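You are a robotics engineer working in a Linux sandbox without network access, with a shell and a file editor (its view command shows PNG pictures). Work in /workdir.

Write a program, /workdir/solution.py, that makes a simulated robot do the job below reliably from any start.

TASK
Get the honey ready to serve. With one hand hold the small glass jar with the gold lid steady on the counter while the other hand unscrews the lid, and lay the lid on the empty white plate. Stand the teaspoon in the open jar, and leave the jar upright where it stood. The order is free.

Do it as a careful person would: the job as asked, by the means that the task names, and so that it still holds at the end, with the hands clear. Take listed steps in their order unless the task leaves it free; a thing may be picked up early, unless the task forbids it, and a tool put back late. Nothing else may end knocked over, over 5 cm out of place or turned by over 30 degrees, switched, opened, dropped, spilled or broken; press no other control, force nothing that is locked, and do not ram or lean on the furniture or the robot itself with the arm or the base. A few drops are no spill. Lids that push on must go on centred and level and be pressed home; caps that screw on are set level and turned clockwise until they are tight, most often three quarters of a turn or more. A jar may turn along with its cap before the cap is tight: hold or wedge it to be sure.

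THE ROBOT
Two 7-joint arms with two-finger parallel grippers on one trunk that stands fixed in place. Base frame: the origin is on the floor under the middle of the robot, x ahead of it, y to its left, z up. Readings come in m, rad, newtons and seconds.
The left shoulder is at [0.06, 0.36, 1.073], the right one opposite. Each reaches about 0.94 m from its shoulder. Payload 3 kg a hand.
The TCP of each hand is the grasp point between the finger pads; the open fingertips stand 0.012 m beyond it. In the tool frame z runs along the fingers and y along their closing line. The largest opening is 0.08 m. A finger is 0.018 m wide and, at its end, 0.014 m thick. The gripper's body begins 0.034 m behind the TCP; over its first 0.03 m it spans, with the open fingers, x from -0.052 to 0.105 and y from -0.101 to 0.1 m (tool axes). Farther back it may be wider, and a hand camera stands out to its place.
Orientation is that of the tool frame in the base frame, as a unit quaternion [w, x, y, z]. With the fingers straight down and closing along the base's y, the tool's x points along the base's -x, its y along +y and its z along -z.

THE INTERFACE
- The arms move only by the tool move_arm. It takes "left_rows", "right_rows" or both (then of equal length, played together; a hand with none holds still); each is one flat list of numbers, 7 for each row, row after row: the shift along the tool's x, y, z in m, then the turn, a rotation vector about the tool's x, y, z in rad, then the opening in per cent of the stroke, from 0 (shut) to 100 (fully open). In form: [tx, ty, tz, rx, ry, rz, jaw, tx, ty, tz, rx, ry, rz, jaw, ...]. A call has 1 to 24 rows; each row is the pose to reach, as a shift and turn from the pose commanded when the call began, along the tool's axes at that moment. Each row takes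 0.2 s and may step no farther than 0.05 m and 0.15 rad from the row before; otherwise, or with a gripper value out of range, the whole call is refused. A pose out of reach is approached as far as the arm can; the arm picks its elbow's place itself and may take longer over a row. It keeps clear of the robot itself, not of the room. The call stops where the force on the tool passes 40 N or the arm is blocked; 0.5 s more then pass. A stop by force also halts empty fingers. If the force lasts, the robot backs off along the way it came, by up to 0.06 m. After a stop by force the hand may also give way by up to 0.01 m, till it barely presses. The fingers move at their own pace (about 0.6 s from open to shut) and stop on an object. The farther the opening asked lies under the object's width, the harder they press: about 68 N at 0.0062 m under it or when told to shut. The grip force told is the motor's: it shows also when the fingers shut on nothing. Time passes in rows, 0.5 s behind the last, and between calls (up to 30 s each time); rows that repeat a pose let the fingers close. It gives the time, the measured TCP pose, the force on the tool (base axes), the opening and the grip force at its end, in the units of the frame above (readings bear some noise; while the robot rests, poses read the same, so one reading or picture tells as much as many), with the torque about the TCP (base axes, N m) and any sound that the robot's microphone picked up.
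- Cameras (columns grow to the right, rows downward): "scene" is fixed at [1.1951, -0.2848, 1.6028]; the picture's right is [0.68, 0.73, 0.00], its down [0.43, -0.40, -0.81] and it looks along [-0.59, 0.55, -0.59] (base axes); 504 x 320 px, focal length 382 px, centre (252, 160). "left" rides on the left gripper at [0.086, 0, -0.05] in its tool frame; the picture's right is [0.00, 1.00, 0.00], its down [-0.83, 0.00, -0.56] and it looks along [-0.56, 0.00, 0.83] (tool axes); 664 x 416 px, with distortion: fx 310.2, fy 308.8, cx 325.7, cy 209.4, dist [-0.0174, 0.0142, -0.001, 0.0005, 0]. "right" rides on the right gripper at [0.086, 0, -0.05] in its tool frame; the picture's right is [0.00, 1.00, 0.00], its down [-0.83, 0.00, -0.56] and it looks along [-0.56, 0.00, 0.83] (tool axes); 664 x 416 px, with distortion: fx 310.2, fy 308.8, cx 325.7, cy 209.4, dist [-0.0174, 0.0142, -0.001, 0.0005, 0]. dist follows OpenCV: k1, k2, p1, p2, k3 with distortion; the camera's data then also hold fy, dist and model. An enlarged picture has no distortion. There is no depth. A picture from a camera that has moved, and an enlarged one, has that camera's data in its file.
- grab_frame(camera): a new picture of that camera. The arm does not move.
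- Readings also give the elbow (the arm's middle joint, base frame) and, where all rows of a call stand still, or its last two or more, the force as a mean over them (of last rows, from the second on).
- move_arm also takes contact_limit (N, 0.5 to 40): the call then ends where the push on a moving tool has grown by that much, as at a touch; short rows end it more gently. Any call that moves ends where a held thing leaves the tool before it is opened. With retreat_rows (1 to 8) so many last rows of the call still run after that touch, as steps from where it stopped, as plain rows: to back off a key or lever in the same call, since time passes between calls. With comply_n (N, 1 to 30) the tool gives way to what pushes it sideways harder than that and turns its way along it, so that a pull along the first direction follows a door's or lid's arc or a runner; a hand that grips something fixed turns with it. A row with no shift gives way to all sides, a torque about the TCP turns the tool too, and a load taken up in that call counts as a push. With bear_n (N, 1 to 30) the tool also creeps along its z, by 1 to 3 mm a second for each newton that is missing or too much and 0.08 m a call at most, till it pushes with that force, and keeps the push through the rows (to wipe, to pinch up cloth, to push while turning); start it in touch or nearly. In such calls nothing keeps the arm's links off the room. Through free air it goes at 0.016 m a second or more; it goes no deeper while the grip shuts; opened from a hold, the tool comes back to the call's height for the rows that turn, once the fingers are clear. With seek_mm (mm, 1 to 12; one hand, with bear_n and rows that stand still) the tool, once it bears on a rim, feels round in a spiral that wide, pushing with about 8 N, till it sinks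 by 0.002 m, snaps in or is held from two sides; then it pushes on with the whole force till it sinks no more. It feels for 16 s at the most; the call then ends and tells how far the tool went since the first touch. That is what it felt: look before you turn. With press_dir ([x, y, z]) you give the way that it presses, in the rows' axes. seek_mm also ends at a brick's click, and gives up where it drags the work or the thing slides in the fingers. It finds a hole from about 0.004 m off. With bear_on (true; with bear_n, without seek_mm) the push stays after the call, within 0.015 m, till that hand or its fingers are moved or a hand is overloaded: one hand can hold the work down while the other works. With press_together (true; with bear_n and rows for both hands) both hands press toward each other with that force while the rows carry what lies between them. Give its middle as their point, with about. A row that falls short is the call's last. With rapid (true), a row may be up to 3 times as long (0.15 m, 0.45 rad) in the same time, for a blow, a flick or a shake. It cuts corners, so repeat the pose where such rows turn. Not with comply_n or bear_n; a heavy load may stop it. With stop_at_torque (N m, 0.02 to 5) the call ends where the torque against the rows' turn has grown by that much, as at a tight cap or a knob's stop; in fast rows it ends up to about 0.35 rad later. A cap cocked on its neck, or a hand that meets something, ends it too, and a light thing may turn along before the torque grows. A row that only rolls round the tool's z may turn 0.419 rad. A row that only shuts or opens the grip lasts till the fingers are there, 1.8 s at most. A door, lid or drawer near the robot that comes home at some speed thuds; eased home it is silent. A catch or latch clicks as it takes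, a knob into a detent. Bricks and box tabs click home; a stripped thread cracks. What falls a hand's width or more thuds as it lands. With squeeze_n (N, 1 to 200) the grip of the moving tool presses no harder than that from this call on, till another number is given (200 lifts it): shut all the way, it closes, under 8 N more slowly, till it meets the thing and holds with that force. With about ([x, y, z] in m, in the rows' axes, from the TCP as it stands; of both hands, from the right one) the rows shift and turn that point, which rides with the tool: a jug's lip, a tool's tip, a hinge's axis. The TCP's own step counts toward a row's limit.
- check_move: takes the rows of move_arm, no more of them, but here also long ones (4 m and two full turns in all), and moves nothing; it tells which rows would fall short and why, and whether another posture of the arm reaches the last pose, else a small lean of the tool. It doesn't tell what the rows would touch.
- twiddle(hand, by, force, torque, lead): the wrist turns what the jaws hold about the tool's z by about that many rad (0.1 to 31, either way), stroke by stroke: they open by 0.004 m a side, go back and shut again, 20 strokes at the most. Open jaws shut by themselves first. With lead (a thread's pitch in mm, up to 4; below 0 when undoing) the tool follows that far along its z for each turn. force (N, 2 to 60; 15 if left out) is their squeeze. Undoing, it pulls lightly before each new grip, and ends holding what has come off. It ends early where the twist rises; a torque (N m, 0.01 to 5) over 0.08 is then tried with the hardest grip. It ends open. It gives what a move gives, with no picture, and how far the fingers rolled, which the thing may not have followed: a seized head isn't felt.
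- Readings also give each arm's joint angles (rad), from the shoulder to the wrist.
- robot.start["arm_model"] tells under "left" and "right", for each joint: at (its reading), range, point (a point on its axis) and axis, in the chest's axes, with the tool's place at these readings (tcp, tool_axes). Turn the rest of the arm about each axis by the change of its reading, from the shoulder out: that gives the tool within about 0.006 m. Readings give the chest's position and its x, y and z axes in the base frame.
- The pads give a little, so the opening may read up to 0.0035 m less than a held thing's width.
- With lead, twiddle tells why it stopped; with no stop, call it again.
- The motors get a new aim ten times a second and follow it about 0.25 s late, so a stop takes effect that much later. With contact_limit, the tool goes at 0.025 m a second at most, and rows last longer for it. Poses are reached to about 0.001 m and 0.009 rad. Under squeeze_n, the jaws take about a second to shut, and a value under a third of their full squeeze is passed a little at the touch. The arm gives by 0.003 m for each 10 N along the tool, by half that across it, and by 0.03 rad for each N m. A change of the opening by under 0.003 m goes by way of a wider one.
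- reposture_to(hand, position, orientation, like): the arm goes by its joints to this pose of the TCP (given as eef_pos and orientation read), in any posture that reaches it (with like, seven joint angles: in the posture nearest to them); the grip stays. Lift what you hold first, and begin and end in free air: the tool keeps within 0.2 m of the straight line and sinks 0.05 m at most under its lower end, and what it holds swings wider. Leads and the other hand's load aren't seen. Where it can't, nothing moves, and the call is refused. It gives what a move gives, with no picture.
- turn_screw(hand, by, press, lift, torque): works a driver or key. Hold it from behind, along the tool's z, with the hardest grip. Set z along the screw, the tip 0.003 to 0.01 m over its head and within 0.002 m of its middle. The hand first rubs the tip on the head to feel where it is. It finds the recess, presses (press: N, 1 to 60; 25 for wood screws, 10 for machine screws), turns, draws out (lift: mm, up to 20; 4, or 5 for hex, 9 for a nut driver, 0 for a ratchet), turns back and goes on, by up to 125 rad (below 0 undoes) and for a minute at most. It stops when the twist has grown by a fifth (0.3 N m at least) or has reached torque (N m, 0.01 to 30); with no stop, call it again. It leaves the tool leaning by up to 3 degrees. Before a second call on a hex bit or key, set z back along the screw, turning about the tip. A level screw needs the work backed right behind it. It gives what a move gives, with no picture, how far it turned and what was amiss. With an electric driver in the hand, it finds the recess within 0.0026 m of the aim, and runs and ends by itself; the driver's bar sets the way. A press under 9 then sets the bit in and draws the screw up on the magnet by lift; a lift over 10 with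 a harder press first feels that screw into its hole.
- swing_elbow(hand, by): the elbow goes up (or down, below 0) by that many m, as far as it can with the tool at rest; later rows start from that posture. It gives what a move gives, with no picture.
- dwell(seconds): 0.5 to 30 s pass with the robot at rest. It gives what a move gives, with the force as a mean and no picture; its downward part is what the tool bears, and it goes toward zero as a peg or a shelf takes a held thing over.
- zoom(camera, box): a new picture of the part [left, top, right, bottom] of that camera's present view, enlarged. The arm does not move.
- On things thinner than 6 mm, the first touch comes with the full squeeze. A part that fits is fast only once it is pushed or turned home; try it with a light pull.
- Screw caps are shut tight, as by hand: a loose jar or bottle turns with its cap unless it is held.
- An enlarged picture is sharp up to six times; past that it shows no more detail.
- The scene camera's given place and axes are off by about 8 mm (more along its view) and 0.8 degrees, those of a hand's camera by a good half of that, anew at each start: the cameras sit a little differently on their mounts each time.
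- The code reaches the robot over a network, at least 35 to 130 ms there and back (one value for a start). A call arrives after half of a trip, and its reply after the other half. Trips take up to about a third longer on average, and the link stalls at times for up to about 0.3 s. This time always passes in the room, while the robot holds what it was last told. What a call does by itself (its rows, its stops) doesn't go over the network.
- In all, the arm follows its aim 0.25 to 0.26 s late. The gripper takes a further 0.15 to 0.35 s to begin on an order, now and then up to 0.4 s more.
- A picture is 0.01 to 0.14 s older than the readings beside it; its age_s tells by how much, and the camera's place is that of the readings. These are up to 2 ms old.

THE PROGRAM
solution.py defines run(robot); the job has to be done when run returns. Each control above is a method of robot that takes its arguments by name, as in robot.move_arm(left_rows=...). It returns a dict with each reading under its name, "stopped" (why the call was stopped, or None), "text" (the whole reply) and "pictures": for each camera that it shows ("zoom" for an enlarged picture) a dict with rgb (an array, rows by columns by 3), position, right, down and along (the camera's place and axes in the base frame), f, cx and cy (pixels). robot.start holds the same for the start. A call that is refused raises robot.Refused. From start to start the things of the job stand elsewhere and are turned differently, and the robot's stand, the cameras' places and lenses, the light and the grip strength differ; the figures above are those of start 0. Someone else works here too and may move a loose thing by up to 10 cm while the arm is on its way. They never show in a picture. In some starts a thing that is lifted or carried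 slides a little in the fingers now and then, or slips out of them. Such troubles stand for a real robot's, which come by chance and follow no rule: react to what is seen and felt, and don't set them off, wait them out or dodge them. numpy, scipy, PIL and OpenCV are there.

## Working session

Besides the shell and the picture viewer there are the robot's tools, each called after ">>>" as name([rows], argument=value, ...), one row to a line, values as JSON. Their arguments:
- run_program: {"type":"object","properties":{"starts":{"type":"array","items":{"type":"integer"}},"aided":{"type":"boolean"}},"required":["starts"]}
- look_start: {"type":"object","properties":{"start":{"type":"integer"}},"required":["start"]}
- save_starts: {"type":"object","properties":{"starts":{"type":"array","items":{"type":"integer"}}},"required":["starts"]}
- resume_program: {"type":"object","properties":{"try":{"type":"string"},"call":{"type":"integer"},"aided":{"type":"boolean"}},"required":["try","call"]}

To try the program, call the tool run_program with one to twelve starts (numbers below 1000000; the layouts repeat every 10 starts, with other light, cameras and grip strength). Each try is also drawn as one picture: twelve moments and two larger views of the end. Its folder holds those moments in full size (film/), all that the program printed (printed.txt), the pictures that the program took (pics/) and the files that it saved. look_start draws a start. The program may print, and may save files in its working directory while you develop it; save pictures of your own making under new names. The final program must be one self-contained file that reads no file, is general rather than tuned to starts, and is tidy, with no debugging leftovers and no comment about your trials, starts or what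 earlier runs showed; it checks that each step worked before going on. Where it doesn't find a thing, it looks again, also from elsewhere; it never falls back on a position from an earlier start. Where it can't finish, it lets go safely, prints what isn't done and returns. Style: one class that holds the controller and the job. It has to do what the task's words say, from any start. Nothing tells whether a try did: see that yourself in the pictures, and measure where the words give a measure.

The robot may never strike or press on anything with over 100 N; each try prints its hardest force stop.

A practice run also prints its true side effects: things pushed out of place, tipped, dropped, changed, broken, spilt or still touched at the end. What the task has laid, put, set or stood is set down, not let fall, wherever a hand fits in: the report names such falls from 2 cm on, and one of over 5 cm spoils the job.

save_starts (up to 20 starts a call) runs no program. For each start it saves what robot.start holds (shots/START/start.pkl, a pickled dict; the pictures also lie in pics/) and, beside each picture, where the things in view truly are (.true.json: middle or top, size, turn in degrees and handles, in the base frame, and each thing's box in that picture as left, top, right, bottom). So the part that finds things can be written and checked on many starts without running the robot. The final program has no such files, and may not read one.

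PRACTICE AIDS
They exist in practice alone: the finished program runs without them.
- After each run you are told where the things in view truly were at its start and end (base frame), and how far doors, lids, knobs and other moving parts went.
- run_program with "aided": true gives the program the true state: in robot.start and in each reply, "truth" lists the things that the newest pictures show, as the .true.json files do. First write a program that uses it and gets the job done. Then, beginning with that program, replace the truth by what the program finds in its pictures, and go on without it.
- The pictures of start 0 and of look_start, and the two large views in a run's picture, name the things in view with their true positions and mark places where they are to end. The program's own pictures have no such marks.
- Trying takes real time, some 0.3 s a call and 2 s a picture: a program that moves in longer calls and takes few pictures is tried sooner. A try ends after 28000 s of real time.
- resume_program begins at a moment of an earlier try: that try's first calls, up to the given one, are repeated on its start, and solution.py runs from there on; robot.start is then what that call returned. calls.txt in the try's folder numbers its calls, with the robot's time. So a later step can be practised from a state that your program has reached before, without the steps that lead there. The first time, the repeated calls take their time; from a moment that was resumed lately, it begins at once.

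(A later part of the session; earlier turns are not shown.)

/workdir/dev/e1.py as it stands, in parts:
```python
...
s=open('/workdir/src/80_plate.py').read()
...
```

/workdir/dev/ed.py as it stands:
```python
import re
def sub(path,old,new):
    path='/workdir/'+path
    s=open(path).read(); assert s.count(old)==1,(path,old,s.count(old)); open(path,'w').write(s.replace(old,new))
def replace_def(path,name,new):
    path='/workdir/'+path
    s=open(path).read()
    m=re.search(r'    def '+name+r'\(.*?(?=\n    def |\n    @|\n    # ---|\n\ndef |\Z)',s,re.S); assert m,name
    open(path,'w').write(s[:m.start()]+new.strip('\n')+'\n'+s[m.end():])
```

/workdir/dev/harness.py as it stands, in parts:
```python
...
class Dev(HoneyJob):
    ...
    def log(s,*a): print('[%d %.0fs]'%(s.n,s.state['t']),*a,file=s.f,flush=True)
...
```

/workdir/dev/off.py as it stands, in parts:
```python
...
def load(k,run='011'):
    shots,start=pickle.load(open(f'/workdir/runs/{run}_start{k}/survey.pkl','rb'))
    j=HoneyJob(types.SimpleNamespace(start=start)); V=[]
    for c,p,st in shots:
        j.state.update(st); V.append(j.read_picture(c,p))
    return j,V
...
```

```bash
cd /workdir; cp old/solution_060.py solution.py; cat dev/faults.py | head -40; cat > dev/t68.py <<'E'
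import glob,re,numpy as np
np.set_printoptions(precision=3,suppress=True)
vec=lambda s: np.array([float(x) for x in s.split()])
for f in sorted(glob.glob('../runs/05[0-9]_*/log.txt')+glob.glob('../runs/06[0-9]_*/log.txt')):
    L=open(f).read().split('\n'); picks=[i for i,l in enumerate(L) if '== pick_spoon' in l]
    out=[]
    for a,b in zip(picks,picks[1:]+[len(L)]):
        hand=re.search(r"\['(\w+)', \((.*?)\)",L[a]); h=hand[1]
        seg=L[a:b]
        g=[i for i,l in enumerate(seg) if "move_arm "+h in l and "'squeeze_n': 60" in l]
        if len(g)<2: out.append(f'  {hand[2]} nograsp'); continue
        P=[(i,vec(m[2]),float(m[3]),m[1]) for i,l in enumerate(seg) for m in [re.search(r'\] (\w+) '+h+r' .*? p \[(.*?)\].* w (\S+)',l)] if m and i>=g[1]]
        tr=[(i,vec(m[1]),float(m[2]),float(m[3])) for i,l in enumerate(seg) for m in [re.search(r'TRUTH teaspoon \[(.*?)\] (\S+) (\S+)',l)] if m]
        slip=next((i for i,l in enumerate(seg) if 'SETBACK' in l and 'spoon has slipped' in l),None)
        tilt=next((t[3] for t in tr if t[0]>P[1][0]),None) if len(P)>1 else None
        if slip is None: out.append(f'  {hand[2]} w {P[0][2]} z {P[0][1][2]:.4f} tilt {tilt} held'); continue
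        k=max(n for n,p in enumerate(P) if p[0]<slip)
        land=[t for t in tr if t[0]>P[k][0]]
        out.append(f'  {hand[2]} w {P[0][2]} z {P[0][1][2]:.4f} tilt {tilt} SLIP at move {k} {P[k][3]} from {P[k-1][1]} to {P[k][1]} lands {land[0][1] if land else None}')
    if out: print(f.split('/')[2]); print('\n'.join(out))
E
cd dev; python t68.py | cut -c1-190
```

```text
from harness import *
JARS=[(0.588,0.189),(0.809,0.253),(0.844,0.137),(0.602,0.001),(0.575,-0.026),(0.611,0.183),(0.57,-0.165),(0.615,0),(0.732,0.244),(0.925,0.08)]
def layout(j):
    p=j.T.get('honey jar',j.T.get('lid'))[0][:2]
    return int(np.argmin(np.linalg.norm(np.array(JARS)-p,axis=1)))
def once(cond,act,count=1):
    st={'n':0}
    def fault(s,c,k):
        if cond(s,c,k):
            st['n']+=1
            if st['n']==count: s.log('FAULT',act.__name__); act(s)
    return fault
def drop(name):
    def dropping(s):
        h=s.holder_of(name)
        s.robot.move_arm(**{h+'_rows':[0,0,0,0,0,0,100]*5})
        if name=='jar': return s.state.update(s.robot.move_arm(**{h+'_rows':[0,0,0,0,0,0,0]*4}))
        s.state.update(s.robot.move_arm(**{h+'_rows':[0,0,0,0,0,0,0]*4}))
    return dropping
def offset(**by):
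    def offsetting(s):
        for n,d in by.items():
            bare=s.bare.copy(); s.note(n,s.at[n]+d)
    return offsetting
def both(*fs):
    def fault(s,c,k):
        for f in fs: f(s,c,k)
    return fault
def in_step(tag,control=None,**kw):
    return lambda s,c,k: s.tag==tag and (control is None or c==control) and all(k.get(a)==b for a,b in kw.items())
def after_step(j,name,act):
    f=getattr(j,name); st={'n':0}
    def g(*a,**k):
        r=f(*a,**k); st['n']+=1
        if st['n']==1: j.log('FAULT',act.__name__); act(j)
        return r
    setattr(j,name,g)
def start(robot,table):
    j=Dev(robot); f=table[layout(j)](j)
    if f: j.fault=f; j.__class__.fault=None
050_start62
  44, True, -30 nograsp
  44, True, -55 nograsp
  44, True, -55 nograsp
  44, True, -55 nograsp
  44, True, -30 nograsp
  44, True, -55 nograsp
  44, True, -30 nograsp
  44, True, -55 nograsp
  44, True, -30 nograsp
  44, True, -30 nograsp
  44, True, -30 nograsp
  44, True, -30 nograsp
  44, True, -30 nograsp
  44, True, -30 nograsp
  44, True, -30 nograsp
  44, True, -55 nograsp
  44, True, -30 nograsp
  44, True, -30 nograsp
  44, True, -30 nograsp
  44, True, -30 nograsp
  44, True, -30 nograsp
  44, True, -55 nograsp
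  44, True, -30 nograsp
  44, True, -30 nograsp
  44, True, -30 nograsp
  44, True, -30 nograsp
  44, True, -30 nograsp
  44, True, -30 nograsp
  44, True, -55 nograsp
  44, True, -30 nograsp
051_start62
  44, True, -30 nograsp
  44, True, -55 nograsp
  44, True, 0 w 0.007 z 0.9402 tilt 1.0 SLIP at move 9 move_arm from [0.715 0.201 1.084] to [0.716 0.201 1.025] lands [0.733 0.201 0.932]
  25, True, 0 w 0.0077 z 0.9399 tilt 5.0 SLIP at move 1 move_arm from [0.686 0.201 0.94 ] to [0.684 0.201 1.   ] lands [0.719 0.2   0.932]
  25, True, 0 w 0.0078 z 0.9398 tilt 3.0 held
  25, True, 0 w 0.0077 z 0.9401 tilt 14.0 SLIP at move 5 move_arm from [0.715 0.2   0.95 ] to [0.714 0.199 0.942] lands [0.763 0.199 0.932]
  25, True, 0 w 0.0068 z 0.9399 tilt 17.0 held
  25, True, 0 w 0.008 z 0.9403 tilt 0.0 SLIP at move 4 move_arm from [0.715 0.2   0.986] to [0.716 0.201 0.958] lands [0.758 0.199 0.932]
  25, True, 0 w 0.0071 z 0.9400 tilt 2.0 held
  25, True, 0 w 0.0077 z 0.9399 tilt 5.0 SLIP at move 1 move_arm from [0.712 0.202 0.94 ] to [0.712 0.202 1.   ] lands [0.754 0.201 0.932]
  25, True, 0 w 0.0072 z 0.9400 tilt 14.0 held
  25, True, 0 w 0.0081 z 0.9400 tilt 1.0 held
  25, True, 0 w 0.0081 z 0.9399 tilt 1.0 SLIP at move 5 move_arm from [0.715 0.2   1.085] to [0.715 0.2   0.985] lands [0.751 0.196 0.932]
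  25, True, 0 w 0.0064 z 0.9399 tilt 19.0 held
  25, True, 0 w 0.0075 z 0.9400 tilt 11.0 held
  25, True, 0 w 0.0064 z 0.9400 tilt 176.0 SLIP at move 1 move_arm from [0.715 0.2   0.94 ] to [0.715 0.199 0.994] lands [0.761 0.229 0.933]
  25, True, 0 w 0.008 z 0.9401 tilt 176.0 held
  25, True, 0 w 0.0083 z 0.9399 tilt 176.0 held
  25, True, 0 w 0.0076 z 0.9400 tilt 176.0 held
  25, True, 0 w 0.0081 z 0.9401 tilt 176.0 held
  25, True, 0 w 0.0083 z 0.9400 tilt 176.0 held
  25, True, 0 w 0.0081 z 0.9401 tilt 176.0 SLIP at move 3 move_arm from [0.715 0.2   1.085] to [0.715 0.201 0.986] lands [0.746 0.2   0.933]
  25, True, 0 w 0.0084 z 0.9399 tilt 177.0 held
  25, True, 0 w 0.0079 z 0.9400 tilt 176.0 held
  25, True, 0 w 0.0084 z 0.9399 tilt 170.0 SLIP at move 6 move_arm from [0.715 0.2   1.085] to [0.714 0.199 0.985] lands [0.738 0.199 0.933]
052_start41
  25, True, 0 w 0.0072 z 0.9400 tilt 0.0 held
052_start43
  25, True, 0 w 0.0072 z 0.9399 tilt 5.0 held
052_start44
  10, True, 0 w 0.0078 z 0.9388 tilt 3.0 held
052_start45
  25, True, 0 w 0.0072 z 0.9400 tilt 1.0 held
052_start46
  10, True, 0 w 0.0077 z 0.9388 tilt 0.0 held
052_start47
  10, True, 0 w 0.0078 z 0.9388 tilt 0.0 held
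052_start48
  25, True, 0 w 0.0079 z 0.9400 tilt 4.0 SLIP at move 3 reposture_to from [ 0.507 -0.263  1.016] to [ 0.534 -0.239  1.023] lands [ 0.491 -0.235  0.932]
  25, True, 0 w 0.0076 z 0.9400 tilt 13.0 SLIP at move 3 reposture_to from [ 0.592 -0.097  1.028] to [0.63  0.016 1.057] lands [0.613 0.047 0.933]
  25, True, 0 w 0.0079 z 0.9401 tilt 176.0 held
052_start49
  25, True, 0 w 0.0071 z 0.9402 tilt 5.0 held
052_start50
  25, True, 0 w 0.0077 z 0.9401 tilt 0.0 held
053_start53
  25, True, 0 nograsp
  25, True, 0 w 0.0073 z 0.9404 tilt 90.0 SLIP at move 1 move_arm from [ 0.677 -0.265  0.94 ] to [ 0.677 -0.264  1.   ] lands [ 0.687 -0.313  0.991]
  25, True, 0 w 0.0075 z 0.9400 tilt 16.0 held
053_start54
  10, True, 0 w 0.0082 z 0.9388 tilt 3.0 SLIP at move 2 reposture_to from [ 0.827 -0.047  0.998] to [ 0.805 -0.071  1.064] lands [ 0.797 -0.058  0.932]
  10, True, 0 w 0.0073 z 0.9388 tilt 13.0 SLIP at move 1 move_arm from [ 0.753 -0.066  0.939] to [ 0.753 -0.067  0.998] lands [ 0.789 -0.055  0.932]
  10, True, 0 w 0.0067 z 0.9388 tilt 12.0 SLIP at move 2 reposture_to from [ 0.745 -0.051  0.998] to [ 0.756 -0.183  1.066] lands [ 0.715 -0.163  0.933]
  25, True, 0 w 0.0081 z 0.9400 tilt 176.0 SLIP at move 1 move_arm from [ 0.671 -0.167  0.94 ] to [ 0.67  -0.166  1.   ] lands [ 0.703 -0.164  0.933]
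  25, True, 0 w 0.0079 z 0.9400 tilt 176.0 SLIP at move 7 move_arm from [ 0.575 -0.026  1.153] to [ 0.575 -0.026  1.068] lands [ 0.58  -0.041  0.997]
053_start55
  10, True, 0 nograsp
  25, True, 0 w 0.0076 z 0.9402 tilt 0.0 held
053_start56
  10, True, 0 w 0.0078 z 0.9387 tilt 0.0 held
053_start57
  10, True, 0 w 0.0074 z 0.9386 tilt 17.0 SLIP at move 5 move_arm from [0.659 0.08  1.158] to [0.613 0.001 1.157] lands None
  25, True, 0 nograsp
  40, True, 0 w 0.0077 z 0.9402 tilt 0.0 held
053_start58
  25, True, 0 w 0.0076 z 0.9402 tilt 0.0 SLIP at move 4 reposture_to from [ 0.682 -0.134  1.079] to [0.654 0.007 1.118] lands [0.76  0.088 0.932]
  10, True, 0 nograsp
  10, True, 30 nograsp
  40, True, 0 nograsp
  40, True, 0 nograsp
  40, True, 0 nograsp
  40, True, 0 nograsp
  40, True, 0 nograsp
  40, True, 0 nograsp
  40, True, 0 nograsp
053_start59
  25, True, 0 w 0.0075 z 0.9402 tilt 0.0 held
053_start60
  25, True, 0 w 0.0077 z 0.9401 tilt 4.0 held
055_start62
  44, True, 0 w 0.0072 z 0.9402 tilt 13.0 SLIP at move 1 move_arm from [ 0.649 -0.032  0.94 ] to [ 0.65  -0.032  1.   ] lands [ 0.669 -0.056  0.932]
  44, True, 0 w 0.0063 z 0.9401 tilt 18.0 SLIP at move 1 move_arm from [ 0.642 -0.023  0.94 ] to [ 0.641 -0.023  1.   ] lands [ 0.658 -0.053  0.932]
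  44, True, 0 w 0.0067 z 0.9403 tilt 13.0 SLIP at move 1 move_arm from [ 0.629 -0.022  0.94 ] to [ 0.627 -0.021  1.   ] lands [ 0.62  -0.031  0.932]
  44, True, 0 w 0.0067 z 0.9397 tilt 13.0 SLIP at move 2 reposture_to from [0.585 0.005 1.   ] to [ 0.627 -0.001  1.054] lands [0.625 0.039 0.933]
  44, True, 30 nograsp
  44, True, 0 w 0.0067 z 0.9401 tilt 12.0 SLIP at move 2 reposture_to from [0.602 0.122 1.001] to [0.671 0.06  1.143] lands [0.705 0.037 0.933]
  44, True, 30 nograsp
  44, True, 0 w 0.0066 z 0.9400 tilt 9.0 SLIP at move 2 reposture_to from [0.751 0.089 0.999] to [0.777 0.073 1.047] lands [0.731 0.066 0.932]
055_start72
  44, True, 0 w 0.007 z 0.9400 tilt 1.0 held
  44, True, 0 w 0.0074 z 0.9401 tilt 5.0 held
  44, True, 0 w 0.007 z 0.9403 tilt 1.0 held
055_start82
  44, True, 0 w 0.0072 z 0.9401 tilt 2.0 SLIP at move 59 move_arm from [0.725 0.36  1.083] to [0.725 0.36  0.984] lands [0.725 0.36  0.932]
  44, True, 0 w 0.007 z 0.9400 tilt 2.0 held
  44, True, 0 w 0.0074 z 0.9401 tilt 1.0 held
055_start92
  44, True, 0 w 0.0072 z 0.9402 tilt 0.0 held
  44, True, 0 w 0.0073 z 0.9400 tilt 2.0 held
  25, True, 0 w 0.0079 z 0.9399 tilt 2.0 held
056_start112
  44, True, 0 w 0.0077 z 0.9402 tilt 0.0 SLIP at move 12 reposture_to from [0.936 0.402 1.058] to [0.927 0.348 1.054] lands [0.921 0.342 0.932]
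  44, True, 0 w 0.0069 z 0.9400 tilt 17.0 SLIP at move 8 reposture_to from [0.941 0.157 1.083] to [ 0.812 -0.047  1.089] lands [ 0.767 -0.017  0.933]
  44, True, 0 w 0.0084 z 0.9399 tilt 176.0 SLIP at move 1 move_arm from [ 0.727 -0.042  0.94 ] to [ 0.728 -0.041  0.999] lands [ 0.766 -0.022  0.933]
  44, True, 0 w 0.0083 z 0.9401 tilt 176.0 held
  44, True, 0 w 0.0085 z 0.9401 tilt 176.0 held
  44, True, 0 w 0.0082 z 0.9401 tilt 176.0 held
  44, True, 0 w 0.0082 z 0.9400 tilt 176.0 held
  44, True, 0 w 0.0083 z 0.9402 tilt 176.0 held
  44, True, 0 w 0.0082 z 0.9401 tilt 176.0 SLIP at move 9 reposture_to from [0.776 0.075 1.094] to [ 0.681 -0.098  1.084] lands [ 0.58  -0.121  0.933]
  44, True, 0 w 0.0079 z 0.9401 tilt 177.0 held
  44, True, 0 w 0.0086 z 0.9403 tilt 174.0 SLIP at move 1 move_arm from [ 0.681 -0.098  0.94 ] to [ 0.681 -0.097  1.001] lands [ 0.712 -0.111  0.933]
  44, True, 0 w 0.0081 z 0.9399 tilt 176.0 held
  44, True, 0 w 0.0084 z 0.9402 tilt 176.0 held
  44, True, 0 w 0.0084 z 0.9400 tilt 176.0 held
  44, True, 0 w 0.0085 z 0.9402 tilt 176.0 SLIP at move 2 reposture_to from [ 0.67  -0.117  1.   ] to [0.737 0.058 1.108] lands [0.652 0.06  0.932]
  44, True, 0 w 0.0086 z 0.9401 tilt 176.0 held
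  44, True, 0 w 0.0084 z 0.9403 tilt 176.0 SLIP at move 1 move_arm from [ 0.675 -0.096  0.94 ] to [ 0.677 -0.095  1.   ] lands [ 0.707 -0.113  0.933]
  44, True, 0 w 0.0081 z 0.9402 tilt 176.0 SLIP at move 1 move_arm from [ 0.668 -0.092  0.94 ] to [ 0.667 -0.091  1.002] lands [ 0.699 -0.11   0.933]
  44, True, 0 w 0.0082 z 0.9400 tilt 176.0 held
  44, True, 0 w 0.0083 z 0.9398 tilt 176.0 held
  44, True, 0 w 0.0083 z 0.9402 tilt 176.0 SLIP at move 1 move_arm from [ 0.682 -0.096  0.94 ] to [ 0.682 -0.095  1.   ] lands [ 0.72  -0.118  0.933]
  44, True, 0 w 0.0083 z 0.9401 tilt 176.0 SLIP at move 2 reposture_to from [ 0.68  -0.093  1.   ] to [0.781 0.057 1.237] lands [0.863 0.122 0.936]
056_start62
  44, True, 0 w 0.0071 z 0.9403 tilt 18.0 SLIP at move 1 move_arm from [ 0.649 -0.036  0.94 ] to [ 0.649 -0.036  1.001] lands [ 0.665 -0.062  0.932]
  44, True, 0 w 0.0065 z 0.9401 tilt 176.0 SLIP at move 1 move_arm from [ 0.636 -0.025  0.94 ] to [ 0.635 -0.024  0.999] lands [ 0.697 -0.026  0.933]
  44, True, 30 nograsp
  44, True, 0 w 0.0059 z 0.9401 tilt 13.0 SLIP at move 2 reposture_to from [0.619 0.018 1.   ] to [0.688 0.005 1.082] lands [ 0.762 -0.07   0.933]
  44, True, 0 w 0.0081 z 0.9401 tilt 176.0 held
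  25, True, 0 w 0.0082 z 0.9400 tilt 176.0 held
056_start72
  44, True, 0 w 0.0073 z 0.9403 tilt 1.0 held
  25, True, 0 w 0.0072 z 0.9398 tilt 1.0 held
  44, True, 0 w 0.0071 z 0.9400 tilt 4.0 held
  25, True, 0 w 0.0072 z 0.9399 tilt 0.0 held
056_start82
  44, True, 0 w 0.0074 z 0.9403 tilt 4.0 SLIP at move 31 reposture_to from [0.865 0.063 1.053] to [ 0.731 -0.097  1.083] lands [ 0.712 -0.102  0.94 ]
  44, True, 0 w 0.0067 z 0.9401 tilt 16.0 SLIP at move 5 reposture_to from [0.772 0.082 1.152] to [0.798 0.162 1.179] lands [0.836 0.16  1.152]
057_start112
  44, True, 0 w 0.0059 z 0.9404 tilt 18.0 SLIP at move 1 move_arm from [ 0.649 -0.029  0.94 ] to [ 0.649 -0.029  0.963] lands [ 0.684 -0.068  0.932]
  44, True, 0 w 0.0068 z 0.9399 tilt 18.0 SLIP at move 2 reposture_to from [ 0.654 -0.03   1.   ] to [0.689 0.025 1.036] lands [ 0.7   -0.003  0.932]
  44, True, 0 w 0.0071 z 0.9401 tilt 0.0 SLIP at move 1 move_arm from [0.663 0.032 0.94 ] to [0.663 0.032 1.   ] lands [0.697 0.007 0.932]
  44, True, 0 w 0.0067 z 0.9403 tilt 18.0 SLIP at move 2 reposture_to from [0.663 0.041 1.   ] to [0.743 0.123 1.149] lands [0.697 0.105 0.932]
  44, True, 0 w 0.0072 z 0.9401 tilt 0.0 SLIP at move 1 move_arm from [0.667 0.143 0.94 ] to [0.669 0.143 1.   ] lands [0.693 0.116 0.932]
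  44, True, 0 w 0.007 z 0.9401 tilt 18.0 SLIP at move 3 reposture_to from [0.716 0.202 1.133] to [0.771 0.21  1.13 ] lands [0.785 0.196 1.083]
  44, True, 30 nograsp
  44, True, 0 w 0.0067 z 0.9404 tilt 35.0 SLIP at move 2 reposture_to from [0.83  0.373 1.   ] to [0.847 0.328 1.082] lands [0.877 0.37  0.932]
  44, True, 30 nograsp
  44, True, 30 nograsp
  44, True, 0 w 0.0067 z 0.9400 tilt 18.0 SLIP at move 3 reposture_to from [0.86  0.376 1.054] to [0.868 0.314 1.101] lands [0.858 0.377 0.932]
  25, True, 180 nograsp
  44, True, 55 nograsp
  44, True, 0 w 0.0072 z 0.9403 tilt 6.0 held
  44, True, 0 w 0.0068 z 0.9402 tilt 17.0 SLIP at move 2 reposture_to from [0.663 0.242 1.   ] to [0.786 0.278 1.045] lands [0.739 0.226 0.932]
  44, True, 0 w 0.0072 z 0.9401 tilt 5.0 held
  44, True, 0 w 0.007 z 0.9400 tilt 2.0 held
  44, True, 0 w 0.0074 z 0.9402 tilt 2.0 held
  44, True, 0 w 0.0071 z 0.9403 tilt 7.0 held
057_start122
  44, True, 0 w 0.0072 z 0.9400 tilt 1.0 SLIP at move 3 reposture_to from [0.752 0.049 1.06 ] to [0.834 0.162 1.147] lands [0.947 0.137 0.932]
057_start82
  44, True, 0 w 0.0072 z 0.9400 tilt 1.0 held
  44, True, 0 w 0.0074 z 0.9403 tilt 9.0 SLIP at move 3 reposture_to from [0.753 0.126 1.043] to [0.815 0.193 1.072] lands [0.85  0.17  0.933]
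  44, True, -30 nograsp
  44, True, -30 nograsp
  44, True, 0 w 0.0065 z 0.9402 tilt 13.0 SLIP at move 9 reposture_to from [0.784 0.106 1.055] to [0.684 0.078 1.083] lands [0.685 0.024 0.932]
  44, True, 0 w 0.0062 z 0.9400 tilt 17.0 SLIP at move 8 reposture_to from [0.899 0.142 1.085] to [0.842 0.053 1.014] lands [0.876 0.053 0.984]
  44, True, 0 w 0.007 z 0.9402 tilt 0.0 SLIP at move 1 move_arm from [0.818 0.028 0.94 ] to [0.819 0.027 1.   ] lands [0.844 0.037 0.932]
  44, True, 0 w 0.0072 z 0.9401 tilt 3.0 SLIP at move 9 reposture_to from [0.731 0.085 1.035] to [0.684 0.08  1.084] lands [0.636 0.074 0.934]
  44, True, 0 w 0.0067 z 0.9401 tilt 18.0 SLIP at move 4 reposture_to from [0.702 0.007 1.044] to [0.797 0.172 1.045] lands [0.833 0.17  1.01 ]
  44, True, -30 nograsp
  44, True, 0 w 0.0062 z 0.9400 tilt 14.0 held
  44, True, 0 w 0.0074 z 0.9402 tilt 0.0 SLIP at move 1 move_arm from [0.681 0.109 0.94 ] to [0.682 0.11  1.   ] lands [0.717 0.088 0.932]
  44, True, 0 w 0.0071 z 0.9401 tilt 1.0 SLIP at move 3 reposture_to from [0.706 0.127 1.051] to [0.721 0.138 1.057] lands [0.724 0.123 0.932]
  44, True, 0 w 0.0067 z 0.9402 tilt 12.0 SLIP at move 3 reposture_to from [0.669 0.034 1.035] to [0.746 0.065 1.068] lands [ 0.832 -0.059  0.935]
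  44, True, -55 nograsp
  44, True, 0 w 0.0058 z 0.9399 tilt 13.0 SLIP at move 9 reposture_to from [0.709 0.065 1.032] to [0.69  0.075 1.075] lands [0.69  0.162 0.932]
  44, True, 0 w 0.008 z 0.9400 tilt 176.0 held
059_start122
  44, True, 0 w 0.0071 z 0.9399 tilt 8.0 SLIP at move 6 move_arm from [0.816 0.24  1.032] to [0.869 0.231 1.028] lands [0.918 0.191 0.932]
  44, True, -55 nograsp
  44, True, 0 w 0.0064 z 0.9398 tilt 19.0 SLIP at move 2 reposture_to from [0.863 0.136 1.   ] to [0.829 0.163 1.113] lands [0.805 0.143 0.932]
  44, True, 0 w 0.007 z 0.9402 tilt 5.0 held
  25, True, 0 w 0.0071 z 0.9401 tilt 1.0 held
059_start131
  25, True, 0 w 0.0075 z 0.9400 tilt 1.0 held
059_start132
  44, True, 0 w 0.0072 z 0.9401 tilt 1.0 held
  25, True, 0 w 0.0078 z 0.9399 tilt 5.0 held
059_start142
  44, True, 0 w 0.0074 z 0.9402 tilt 5.0 SLIP at move 1 move_arm from [ 0.648 -0.035  0.94 ] to [ 0.648 -0.035  1.   ] lands [ 0.672 -0.065  0.932]
  44, True, 0 w 0.0071 z 0.9402 tilt 5.0 held
  44, True, 0 w 0.0067 z 0.9399 tilt 13.0 SLIP at move 1 move_arm from [0.635 0.125 0.94 ] to [0.636 0.125 0.999] lands [0.675 0.107 0.932]
  44, True, 0 w 0.0065 z 0.9403 tilt 12.0 SLIP at move 2 reposture_to from [0.635 0.13  1.   ] to [0.679 0.2   1.052] lands [0.68  0.154 0.932]
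  44, True, 0 w 0.0067 z 0.9400 tilt 13.0 SLIP at move 3 reposture_to from [0.711 0.167 1.047] to [0.736 0.149 1.091] lands [0.801 0.13  0.932]
  25, True, 180 nograsp
  44, True, 55 nograsp
  44, True, 30 nograsp
  44, True, 0 w 0.0065 z 0.9401 tilt 18.0 SLIP at move 2 reposture_to from [0.813 0.23  1.001] to [0.812 0.189 1.059] lands [0.862 0.26  0.93 ]
  44, True, 0 nograsp
  44, True, 0 w 0.0067 z 0.9400 tilt 12.0 SLIP at move 5 reposture_to from [0.777 0.291 1.098] to [0.754 0.263 1.109] lands [0.802 0.153 0.933]
  44, True, 0 w 0.0083 z 0.9399 tilt 176.0 held
  25, True, 0 w 0.0084 z 0.9400 tilt 175.0 held
061_start200
  25, True, 0 w 0.0076 z 0.9400 tilt 2.0 held
061_start201
  25, True, 0 w 0.007 z 0.9401 tilt 0.0 held
061_start203
  25, True, 0 w 0.0075 z 0.9401 tilt 1.0 held
061_start204
  25, True, 0 w 0.008 z 0.9400 tilt 0.0 held
```

```bash
cd /workdir; cat runs/051_start62/solution.py | head -5; cat runs/051_start62/printed.txt | cut -c1-200 | head -50; for f in dev/e60.py dev/e61.py dev/e62.py; do echo "#### $f"; head -50 $f; done
```

```text
import sys; sys.path.insert(0,'/workdir/dev')
from harness import *
def run(robot): go(resumed(robot,'049_start62',235))
Setback: the spoon is not where it was
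Setback: the plate is not where it was
Setback: the spoon has slipped out of the left hand
Setback: the spoon has slipped out of the left hand
Setback: the spoon has slipped out of the left hand
Setback: the spoon has slipped out of the left hand
Setback: the spoon has slipped out of the left hand
Setback: the spoon has slipped out of the left hand
Setback: the spoon has slipped out of the left hand
Setback: the spoon has slipped out of the left hand
Setback: the spoon has slipped out of the left hand
Setback: the spoon has slipped out of the left hand
Not done: unscrewing the lid; laying the lid on the plate; standing the spoon in the jar; a last look at it all.
calls 789 cpu 5590 TRUE lid-plate 0.280 h 0.092 tilt 0 | spoon-jar 0.123 h 0.008 | jar tilt 0
#### dev/e60.py
from ed import *
replace_def('src/80_plate.py','pushing_path','''
    def pushing_path(self, short, pitch):
        """Poses in which two fingertips push the plate by its rim to that far short of where it stood."""
        way = self.homes["plate"] - self.at["plate"]
        azimuth = np.degrees(np.arctan2(*way[::-1]))
        ahead, tool = self.heading(azimuth), self.aim(azimuth, pitch)
        first = self.spot(self.at["plate"], 0.025) - (PLATE_RADIUS + 0.03) * ahead
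        last = self.spot(self.homes["plate"], 0.025) - (PLATE_RADIUS + 0.01 + short) * ahead
        return ([(first + 0.12 * UP, tool)] + [(first + part * (last - first), tool) for part in (0, 0.5, 0.8, 1)]
                + self.way_in(last - 0.015 * ahead, tool)[::-1])

    def plan_pushing(self):
        """Shortfall and pitch of the push that takes the plate nearest to where it stood, and a posture; or None."""
        shapes = np.array(list(itertools.product(np.arange(0, HOME_SLACK["plate"] - 0.005, 0.004), (39, 42, 46))))
        choice = self.choose(self.plate_hand(), [self.pushing_path(*shape) for shape in shapes],
                             merit=-100 * shapes[:, 0], touching=("plate", "lid"), jaw=0.03, other=False)
        return choice and (shapes[choice[0]], choice[1][0])
''')
replace_def('src/80_plate.py','push_plate_back','''
    def push_plate_back(self):
        hand, plan = self.plate_hand(), self.plan_pushing()
        if plan is None:
            return self.carry_jar(self.plan_making_room(self.plan_pushing))
        shape, posture = plan
        self.park(OTHER[hand])
        self.travel(hand, posture)
        self.sight("plate", self.look(hand))
        _, first, _, _, last, clear, *_ = self.pushing_path(*shape)
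        self.jaw[hand] = 0.03
        self.free_move(hand, first[0] + 0.03 * UP, first[1], step=0.02)
        self.free_move(hand, *first, step=0.004, contact_limit=3)
        self.unsure.update(plate=self.homes["plate"], lid=self.homes["plate"])
        self.free_move(hand, *last, step=0.004, contact_limit=12)
        self.free_move(hand, *clear, step=0.006)
        self.let_go(hand)
''')
sub('src/80_plate.py','''itertools.product(widest * np.array([1, 0.8, 0.62, 0.48, 0.33]), (15, 25, 35), (32, 35, 38)))''','''itertools.product(widest * np.array([1, 0.8, 0.62, 0.45]), (15, 25, 35), (32, 35, 38, 42)))''')
sub('src/80_plate.py','''widest = WIDEST_SWEEP if self.plate_too_far() else min(15 + 1.6 * abs(self.plate_turned), WIDEST_SWEEP)''','''widest = min(1.4 * abs(self.plate_turned) + (32 if self.plate_too_far() else 8), WIDEST_SWEEP)''')
sub('src/00_head.py','LEVER_GRIP, WIDEST_SWEEP, SPOON_PIVOT = (44, True), 80,','LEVER_GRIP, WIDEST_SWEEP, SPOON_PIVOT = (44, True), 60,')
sub('src/00_head.py','MOST_FETCHES = 100, 4, 10','MOST_FETCHES = 200, 4, 25')
#### dev/e61.py
from ed import *
sub('src/60_jar.py','''        stood = self.at["jar"]
        spots = self.free_spots("jar", 0.75 * WORK_SPOT + 0.25 * stood, 0.15)
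''','''        stood = self.at["jar"]
        off_plates_way = (0, -0.2 * SIDE[self.plate_hand()] * (self.plate_is_next() or self.astray("plate")))
        spots = self.free_spots("jar", 0.75 * WORK_SPOT + 0.25 * stood + off_plates_way, 0.15)
''')
sub('src/60_jar.py','''        self.free_move(hand, self.pose(hand)[0] + CARRY_LIFT * UP, step=0.006)
''','''        self.free_move(hand, self.pose(hand)[0] + CARRY_LIFT * UP, step=0.006)
        if self.width(hand) < self.grip_width[hand] - 0.004:
            raise Setback("the jar has slid down in the fingers")
''')
sub('src/80_plate.py','''        return not self.lid_laid() and (abs(self.plate_turned) > 15 or self.plate_too_far())
''','''        most_turn = 18 if self.holder_of("spoon") else 24
        return not self.lid_laid() and (abs(self.plate_turned) > most_turn or self.plate_too_far())
''')
sub('src/80_plate.py','''        self.check_free(hand, self.play(hand, self.along(path[1:-1], 0.004), contact_limit=8))
''','''        if not self.touch_down(hand, 0.035):
            raise Setback("the spoon has not met the plate")
        sink = self.pose(hand)[0] - path[2][0] - 0.004 * UP
        arc = [self.pose(hand)] + [(place + sink, tool) for place, tool in path[2:-1]]
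        self.check_free(hand, self.play(hand, self.along(arc, 0.004), contact_limit=6))
''')
sub('src/80_plate.py','(32 if self.plate_too_far() else 8)','(28 if self.plate_too_far() else 5)')
#### dev/e62.py
from ed import *
sub('src/35_find.py','''        change = np.clip((self.blur(change, 1.2) - noise) / (0.02 + noise), 0, 1)
''','''        change = np.clip((self.blur(change, 1.2) - noise) / (0.02 + noise), 0, 1) * (view.reach >= empty.reach)
''')
sub('src/80_plate.py','path[2][0] - 0.004 * UP','path[2][0] - 0.012 * UP')
sub('src/80_plate.py','if self.apart("plate", before) > 0.003:','if self.apart("plate", before) > 0.006:')
sub('src/80_plate.py','arc[0] + 0.055 * UP - 0.1 * self.heading(azimuth)','arc[0] + 0.055 * UP - 0.14 * self.heading(azimuth)')
sub('src/80_plate.py','azimuth = self.plate_bearing()','azimuth = self.bearing(self.plate_hand(), self.at["plate"])')
replace_def('src/60_jar.py','plate_bearing','''
    def bearing(self, hand, place):
        """The azimuth from that hand's shoulder to a place."""
        x, y = place[:2] - self.chains[hand]["points"][1, :2]
        return np.degrees(np.arctan2(y, x))
''')
sub('src/60_jar.py','self.heading(self.plate_bearing())[:2]','self.heading(self.bearing(self.plate_hand(), self.at["plate"]))[:2]')
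sub('src/20_motion.py','''            lengths += 20 * loads[..., 2].mean(axis=1) + 15 * self.edge_risk(loads).mean(axis=1)
''','''            too_far = np.maximum(np.linalg.norm(loads - chain["points"][1], axis=2) - EASY_REACH, 0)
            lengths += (20 * (loads[..., 2] + too_far) + 15 * self.edge_risk(loads)).mean(axis=1)
''')
sub('src/20_motion.py','a load low and over the counter;','a load low, near and over the counter;')
sub('src/00_head.py','''# Where both hands can work best.
WORK_SPOT = np.array([0.58, 0.0])''','''# Where both hands can work best, and how far from a shoulder a fallen thing is easily picked up.
WORK_SPOT, EASY_REACH = np.array([0.58, 0.0]), 0.76''')
sub('src/70_spoon.py','''    def standing_path(self''','''    def plan_drawing(self):
        """Hand, path and first posture to draw the spoon to open ground under the shut fingertips, or None."""
        way = self.spot((self.front + 0.2, 0)) - self.spot(self.at["spoon"])
        way *= min(1, 0.08 / np.linalg.norm(way))
        for along, hand in itertools.product((0.048, 0.02, -0.01, -0.04), HANDS):
            point = self.spot(self.at["spoon"], 0.024) + along * self.heading(self.at["spoon"][2])
            tools = [self.aim(self.bearing(hand, point) + turn, pitch) for turn in (0, -30, 30) for pitch in (42, 60)]
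            paths = [[(point + step, tool) for step in (0.08 * UP, 0 * UP, way / 2, way)] for tool in tools]
            choice = self.choose(hand, paths, touching=("spoon", "plate", "counter"), jaw=0, other=False)
            if choice is not None:
                return hand, paths[choice[0]], choice[1][0]
        return None

    def draw_spoon(self):
        plan = self.plan_drawing()
        if plan is None:
            return self.carry_jar(self.plan_making_room(self.plan_drawing))
        hand, (_, (first, tool), _, (last, _)), posture = plan
        self.park(OTHER[hand])
        self.travel(hand, posture)
        self.jaw[hand] = 0
        self.free_move(hand, first + 0.025 * UP, tool, step=0.01)
        self.unsure["spoon"] = self.at["spoon"][:2] + (last - first)[:2]
        if self.touch_down(hand, 0.045):
            here = self.pose(hand)
            self.play(hand, [here] * 4 + self.between(here, (here[0] + last - first, tool), 0.005), bear_n=4,
                      press_dir=(-tool.T @ UP).tolist())
```

```bash
cd /workdir; for r in 057_start112 059_start142 053_start54; do echo "## $r"; grep -A3 -B1 "squeeze_n': 6}" runs/$r/log.txt >/dev/null; awk '/== pick_spoon/{n++} n>=1 && n<=4' runs/$r/log.txt | grep "squeeze\|TRUTH teaspoon\|SETBACK\|== pick\|2.5}" | sed 's/ T \[[^]]*\]//; s/clr.*//' | cut -c1-150 | head -42; done
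```

```text
## 057_start112
[92 152s] == pick_spoon ['left', (44, True, 0)] 
[100 172s] move_arm left {'contact_limit': 2.5} p [ 0.6492 -0.0288  0.9401] F [-1.3, 0.3, 0.2] w 0.0305 
[101 175s] move_arm left {'squeeze_n': 6} p [ 0.6492 -0.0289  0.9404] F [1.5, -0.8, 0.1] w 0.006 
[101 175s]    TRUTH teaspoon [ 0.678 -0.07   0.932] -53.0 21
[102 176s] move_arm left {'squeeze_n': 60} p [ 0.6491 -0.0289  0.9404] F [-0.2, 0.6, 0.2] w 0.006 
[103 178s] move_arm left {'squeeze_n': 60} p [ 0.6491 -0.0289  0.9404] F [-0.3, 0.4, 0.2] w 0.0059 
[104 179s]    TRUTH teaspoon [ 0.684 -0.068  0.932] -50.0 18
[104 179s] SETBACK pick_spoon the spoon has slipped out of the left hand
[104 179s] SETBACK fetch_spoon the spoon has slipped out of the left hand
[105 180s] move_arm left {'squeeze_n': 200} p [ 0.6486 -0.0293  0.9616] F [-0.3, -0.1, 0.6] w 0.0183 
[108 186s] move_arm left {'squeeze_n': 200} p [0.6195 0.0125 1.0841] F [-0.1, 0.5, -0.5] w 0.0799 
[114 195s] == pick_spoon ['left', (44, True, 0)] 
[123 216s] move_arm left {'contact_limit': 2.5} p [ 0.6543 -0.0301  0.9399] F [-0.5, -0.1, 0.9] w 0.0299 
[124 219s] move_arm left {'squeeze_n': 6} p [ 0.6542 -0.0306  0.9399] F [0.0, 0.9, -0.3] w 0.0069 
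[125 221s] move_arm left {'squeeze_n': 60} p [ 0.6542 -0.0306  0.9399] F [1.4, 0.8, -0.1] w 0.0069 
[126 222s] move_arm left {'squeeze_n': 60} p [ 0.6542 -0.0306  0.9399] F [-0.2, 0.4, -0.1] w 0.0068 
[127 224s]    TRUTH teaspoon [ 0.684 -0.068  0.993] -50.0 18
[128 226s]    TRUTH teaspoon [ 0.7   -0.003  0.932] -44.0 18
[128 226s] SETBACK swing_plate the spoon has slipped out of the left hand
[129 228s] move_arm left {'squeeze_n': 200} p [0.6877 0.022  1.0349] F [0.1, -0.2, 0.1] w 0.0181 
[132 233s] move_arm left {'squeeze_n': 200} p [0.6651 0.0581 1.1179] F [-0.8, 0.1, -0.3] w 0.0797 
[138 243s] == pick_spoon ['left', (44, True, 0)] 
[147 264s] move_arm left {'contact_limit': 2.5} p [0.6626 0.0317 0.94  ] F [-0.7, -0.3, -0.5] w 0.03 
[148 268s] move_arm left {'squeeze_n': 6} p [0.6633 0.0317 0.9401] F [-0.9, 0.3, -0.2] w 0.0086 
[149 269s] move_arm left {'squeeze_n': 60} p [0.6633 0.0317 0.9401] F [0.7, 0.2, 0.0] w 0.0075 
[150 270s] move_arm left {'squeeze_n': 60} p [0.6632 0.0317 0.9401] F [-0.2, 0.5, 0.1] w 0.0071 
[151 272s]    TRUTH teaspoon [0.697 0.007 0.932] -44.0 0
[151 272s] SETBACK pick_spoon the spoon has slipped out of the left hand
[151 272s] SETBACK fetch_spoon the spoon has slipped out of the left hand
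[152 274s] move_arm left {'squeeze_n': 200} p [0.6629 0.0321 0.9998] F [0.7, 0.3, -0.1] w 0.0181 
[155 280s] move_arm left {'squeeze_n': 200} p [0.6273 0.0684 1.0836] F [0.8, 0.2, 0.3] w 0.0798 
[159 284s] == pick_spoon ['left', (44, True, 0)] 
[166 299s] move_arm left {'contact_limit': 2.5} p [0.6634 0.0414 0.9402] F [0.3, 1.4, 0.5] w 0.03 
[167 302s] move_arm left {'squeeze_n': 6} p [0.6631 0.0412 0.9403] F [0.0, 0.7, 0.7] w 0.0073 
[167 302s]    TRUTH teaspoon [0.697 0.008 0.932] -43.0 18
[168 303s] move_arm left {'squeeze_n': 60} p [0.663  0.0412 0.9403] F [0.0, 0.9, 0.0] w 0.0067 
[169 305s] move_arm left {'squeeze_n': 60} p [0.663  0.0412 0.9403] F [0.3, -0.1, -0.3] w 0.0067 
[170 306s]    TRUTH teaspoon [0.697 0.008 0.992] -43.0 18
[171 309s]    TRUTH teaspoon [0.697 0.105 0.932] -51.0 5
[171 309s] SETBACK swing_plate the spoon has slipped out of the left hand
[172 311s] move_arm left {'squeeze_n': 200} p [0.7424 0.1231 1.1485] F [-0.5, 1.0, -0.1] w 0.018 
[173 313s] move_arm left {'squeeze_n': 200} p [0.7424 0.1231 1.1485] F [-0.1, 0.0, -0.4] w 0.0799 
## 059_start142
[59 117s] == pick_spoon ['left', (44, True, 0)] 
[68 137s] move_arm left {'contact_limit': 2.5} p [ 0.648  -0.0346  0.9402] F [0.1, -0.3, -0.2] w 0.0304 
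[69 140s] move_arm left {'squeeze_n': 6} p [ 0.6478 -0.0344  0.9402] F [-0.3, 0.2, -0.2] w 0.0078 
[69 140s]    TRUTH teaspoon [ 0.676 -0.072  0.932] -53.0 3
[70 141s] move_arm left {'squeeze_n': 60} p [ 0.6478 -0.0344  0.9402] F [-0.8, -0.5, 0.1] w 0.0075 
[71 143s] move_arm left {'squeeze_n': 60} p [ 0.6478 -0.0345  0.9402] F [-0.2, 0.2, 0.6] w 0.0074 
[72 145s]    TRUTH teaspoon [ 0.672 -0.065  0.932] -51.0 5
[72 145s] SETBACK pick_spoon the spoon has slipped out of the left hand
[72 145s] SETBACK fetch_spoon the spoon has slipped out of the left hand
[73 147s] move_arm left {'squeeze_n': 200} p [ 0.6478 -0.0354  0.9999] F [0.6, 0.5, 0.8] w 0.0181 
[76 152s] move_arm left {'squeeze_n': 200} p [0.6145 0.0052 1.0833] F [-0.2, 0.4, 0.1] w 0.0799 
[82 163s] == pick_spoon ['left', (44, True, 0)] 
[91 184s] move_arm left {'contact_limit': 2.5} p [ 0.6462 -0.0334  0.9399] F [-0.1, -1.1, 0.0] w 0.0302 
[92 188s] move_arm left {'squeeze_n': 6} p [ 0.6463 -0.0327  0.9402] F [0.0, 0.8, 0.0] w 0.0072 
[93 189s] move_arm left {'squeeze_n': 60} p [ 0.6463 -0.0327  0.9402] F [0.4, 0.0, 0.5] w 0.0072 
[94 190s] move_arm left {'squeeze_n': 60} p [ 0.6463 -0.0327  0.9402] F [0.6, 0.7, 0.2] w 0.0071 
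[95 192s]    TRUTH teaspoon [ 0.672 -0.064  0.992] -50.0 5
[96 195s]    TRUTH teaspoon [ 0.685 -0.016  1.035] -93.0 57
[97 198s]    TRUTH teaspoon [0.71  0.062 1.079] -99.0 97
[98 201s]    TRUTH teaspoon [0.771 0.151 1.097] 20.0 92
[99 203s]    TRUTH teaspoon [0.852 0.246 1.009] 20.0 73
[103 207s]    TRUTH teaspoon [0.99  0.225 0.994] 20.0 72
[107 210s]    TRUTH teaspoon [0.996 0.213 0.993] 24.0 74
[108 213s] move_arm left {'contact_limit': 2.5} p [0.9626 0.2083 1.0035] F [-0.2, -0.1, 0.2] w 0.0071 
[108 213s]    TRUTH teaspoon [0.997 0.215 0.98 ] 24.0 74
[109 216s]    TRUTH teaspoon [1.01  0.228 0.974] 24.0 74
[110 218s]    TRUTH teaspoon [1.009 0.23  0.994] 24.0 75
[114 222s]    TRUTH teaspoon [0.933 0.256 1.033] 11.0 99
[115 223s]    TRUTH teaspoon [0.902 0.241 1.035] 7.0 101
[116 224s]    TRUTH teaspoon [0.834 0.171 1.017] 4.0 95
[120 229s]    TRUTH teaspoon [0.972 0.146 1.001] 3.0 95
[124 231s]    TRUTH teaspoon [0.97  0.14  1.004] 9.0 94
[125 234s] move_arm left {'contact_limit': 2.5} p [0.9382 0.1455 1.0112] F [-0.4, 0.2, 0.0] w 0.0064 
[125 234s]    TRUTH teaspoon [0.969 0.142 0.99 ] 9.0 94
[126 238s]    TRUTH teaspoon [0.984 0.121 0.982] 10.0 93
[127 240s]    TRUTH teaspoon [0.984 0.12  1.007] 9.0 94
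[131 244s]    TRUTH teaspoon [0.939 0.286 1.025] 22.0 77
[132 245s]    TRUTH teaspoon [0.873 0.323 1.023] 25.0 72
[133 246s]    TRUTH teaspoon [0.834 0.235 1.014] 21.0 78
[137 250s]    TRUTH teaspoon [0.968 0.211 1.001] 20.0 79
[141 253s]    TRUTH teaspoon [0.964 0.222 1.002] 13.0 78
[142 256s] move_arm left {'contact_limit': 2.5} p [0.9379 0.2253 1.0058] F [-0.1, 0.1, -0.4] w 0.0064 
## 053_start54
[96 191s] == pick_spoon ['right', (10, True, 0)] 
[106 217s] move_arm right {'contact_limit': 2.5} p [ 0.8277 -0.0475  0.9387] F [-0.6, -0.8, 0.1] w 0.0301 
[107 220s] move_arm right {'squeeze_n': 6} p [ 0.8276 -0.0473  0.9388] F [-0.8, 0.3, 0.5] w 0.0076 
[107 220s]    TRUTH teaspoon [ 0.869 -0.033  0.932] 19.0 3
[108 221s] move_arm right {'squeeze_n': 60} p [ 0.8276 -0.0473  0.9388] F [0.2, 1.1, -0.2] w 0.0082 
[109 223s] move_arm right {'squeeze_n': 60} p [ 0.8276 -0.0473  0.9388] F [-0.7, -0.2, -0.8] w 0.0082 
[110 225s]    TRUTH teaspoon [ 0.869 -0.033  0.992] 19.0 3
[111 227s]    TRUTH teaspoon [ 0.797 -0.058  0.932] 9.0 13
[111 227s] SETBACK stand_spoon the spoon has slipped out of the right hand
[112 229s] move_arm right {'squeeze_n': 200} p [ 0.8048 -0.0715  1.0636] F [0.5, -0.5, 1.1] w 0.0182 
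[115 233s] move_arm right {'squeeze_n': 200} p [ 0.7997 -0.092   1.1347] F [0.9, 0.2, -0.7] w 0.0798 
[119 238s] == pick_spoon ['right', (10, True, 0)] 
[125 255s] move_arm right {'contact_limit': 2.5} p [ 0.7534 -0.0663  0.9387] F [0.0, -0.4, 0.1] w 0.0298 
[126 259s] move_arm right {'squeeze_n': 6} p [ 0.7534 -0.0661  0.9388] F [0.5, -0.1, -0.8] w 0.008 
[126 259s]    TRUTH teaspoon [ 0.797 -0.058  0.932] 9.0 11
[127 261s] move_arm right {'squeeze_n': 60} p [ 0.7534 -0.0661  0.9388] F [-0.3, 1.1, 0.1] w 0.0078 
[128 262s] move_arm right {'squeeze_n': 60} p [ 0.7534 -0.0661  0.9388] F [-0.4, 0.0, -0.3] w 0.0073 
[129 264s]    TRUTH teaspoon [ 0.789 -0.055  0.932] -5.0 13
[129 264s] SETBACK pick_spoon the spoon has slipped out of the right hand
[129 264s] SETBACK fetch_spoon the spoon has slipped out of the right hand
[130 266s] move_arm right {'squeeze_n': 200} p [ 0.7534 -0.0665  0.9979] F [-0.1, 0.9, -0.1] w 0.0181 
[133 271s] move_arm right {'squeeze_n': 200} p [ 0.7404 -0.068   1.0922] F [-1.1, -0.2, 0.2] w 0.0802 
[136 274s] == pick_spoon ['right', (10, True, 0)] 
[142 290s] move_arm right {'contact_limit': 2.5} p [ 0.7459 -0.0514  0.9389] F [-0.5, -0.4, -0.3] w 0.0305 
[143 293s] move_arm right {'squeeze_n': 6} p [ 0.7459 -0.0513  0.9388] F [-0.3, -0.4, -0.3] w 0.0076 
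[144 294s] move_arm right {'squeeze_n': 60} p [ 0.7459 -0.0513  0.9388] F [0.1, 0.0, 0.7] w 0.0067 
[145 296s] move_arm right {'squeeze_n': 60} p [ 0.7459 -0.0514  0.9388] F [-0.9, -0.2, 1.0] w 0.0067 
[146 298s]    TRUTH teaspoon [ 0.789 -0.055  0.992] -6.0 12
[147 300s]    TRUTH teaspoon [ 0.715 -0.163  0.933] 3.0 176
[147 300s] SETBACK stand_spoon the spoon has slipped out of the right hand
[148 302s] move_arm right {'squeeze_n': 200} p [ 0.7556 -0.1828  1.0664] F [0.7, 0.9, -0.5] w 0.0179 
[151 307s] move_arm right {'squeeze_n': 200} p [ 0.7511 -0.195   1.1602] F [0.2, -0.4, 0.0] w 0.0795 
[154 310s] == pick_spoon ['right', (25, True, 0)] 
[160 328s] move_arm right {'contact_limit': 2.5} p [ 0.6702 -0.1666  0.9399] F [-0.7, 0.1, 1.4] w 0.0306 
[161 332s] move_arm right {'squeeze_n': 6} p [ 0.6706 -0.1667  0.94  ] F [0.5, -0.4, 0.2] w 0.0087 
[162 333s] move_arm right {'squeeze_n': 60} p [ 0.6706 -0.1667  0.94  ] F [-0.5, -1.1, -0.1] w 0.0082 
[163 334s] move_arm right {'squeeze_n': 60} p [ 0.6706 -0.1667  0.94  ] F [0.3, 0.6, -0.1] w 0.0081 
[164 337s]    TRUTH teaspoon [ 0.703 -0.164  0.933] 7.0 176
[164 337s] SETBACK pick_spoon the spoon has slipped out of the right hand
[164 337s] SETBACK fetch_spoon the spoon has slipped out of the right hand
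[165 339s] move_arm right {'squeeze_n': 200} p [ 0.6702 -0.1663  0.9997] F [0.1, -0.8, 0.0] w 0.0179 
[168 344s] move_arm right {'squeeze_n': 200} p [ 0.6387 -0.1691  1.0878] F [0.0, -0.1, 0.7] w 0.08 
```

```bash
cd /workdir; python - <<'E'
import json
d=json.load(open('shots/0/pics/000_scene.true.json'))
for o in d['things']:
    if o['name']=='teaspoon': print(o)
E
cat dev/x1.py | head -40; ls runs/064_start200/pics runs/063_start204/pics
```

```text
{'name': 'teaspoon', 'centre': [0.651, 0.026, 0.932], 'size': [0.14, 0.029, 0.014], 'yaw': 31.0, 'tilt': 0, 'foot_top_z': [0.925, 0.939], 'handles': [[0.634, 0.016, 0.932]], 'box': [162, 233, 218, 247]}
from harness import *
def prep(robot):
    j=Dev(robot); j.counter=0.925; j.bare[:]=True; j.front=0.45
    j.look('scene')
    for n,t in NAMES.items():
        if n in('jar','plate'): j.note(n,j.T[t][0][:2].copy())
    j.note('spoon',np.array([*j.T['teaspoon'][0][:2],j.T['teaspoon'][1]]))
    return j
def rake(j,hand,point,h,pitch,force,dist,jaw=0.0):
    x,y=point-j.chains[hand]['points'][1,:2]; az=np.degrees(np.arctan2(y,x)); tool=j.aim(az,pitch)
    place=j.spot(point,h)-tool@np.array([-FINGER_HALF_WIDTH,0,FINGER_TIP])
    c=j.choose(hand,[[(place+0.08*UP,tool),(place,tool),(place-dist*j.heading(az),tool)]],touching=('plate','spoon','counter'),jaw=0)
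    j.log('RAKE',point,pitch,force,c is not None)
    j.travel(hand,c[1][0]); j.set_jaw(hand,jaw)
    j.move(hand,place+0.015*UP,step=0.01); j.touch_down(hand,0.03)
    j.call('grab_frame',camera='scene')
    if force:
        p,t=j.pose(hand)
        j.play(hand,[(p,t)]*8+j.between((p,t),(p-dist*j.heading(az),t),0.005)[:16],bear_n=force,press_dir=(-t.T@UP).tolist())
    j.call('grab_frame',camera='scene')
    j.shift(hand,0.06*UP,step=0.005); j.call('grab_frame',camera='scene')
def run(robot):
    j=prep(robot)
    for r,force in ((0.085,6),(0.085,12),(0.06,8),(0.04,10)):
        p=j.T['side plate'][0][:2]; j.note('plate',p.copy()); b=j.plate_bearing()
        rake(j,'left',p-r*j.heading(b)[:2],0.015,42,force,0.03)
    j.park('left')
    for along,force in ((0.048,4),(0,4),(-0.05,4)):
        s,yaw,_=j.T['teaspoon']; rake(j,'right',s[:2]+along*j.heading(yaw)[:2],0.008,42,force,0.04)
runs/063_start204/pics:
144_right.json
144_right.png

runs/064_start200/pics:
140_left.json
140_left.png
```

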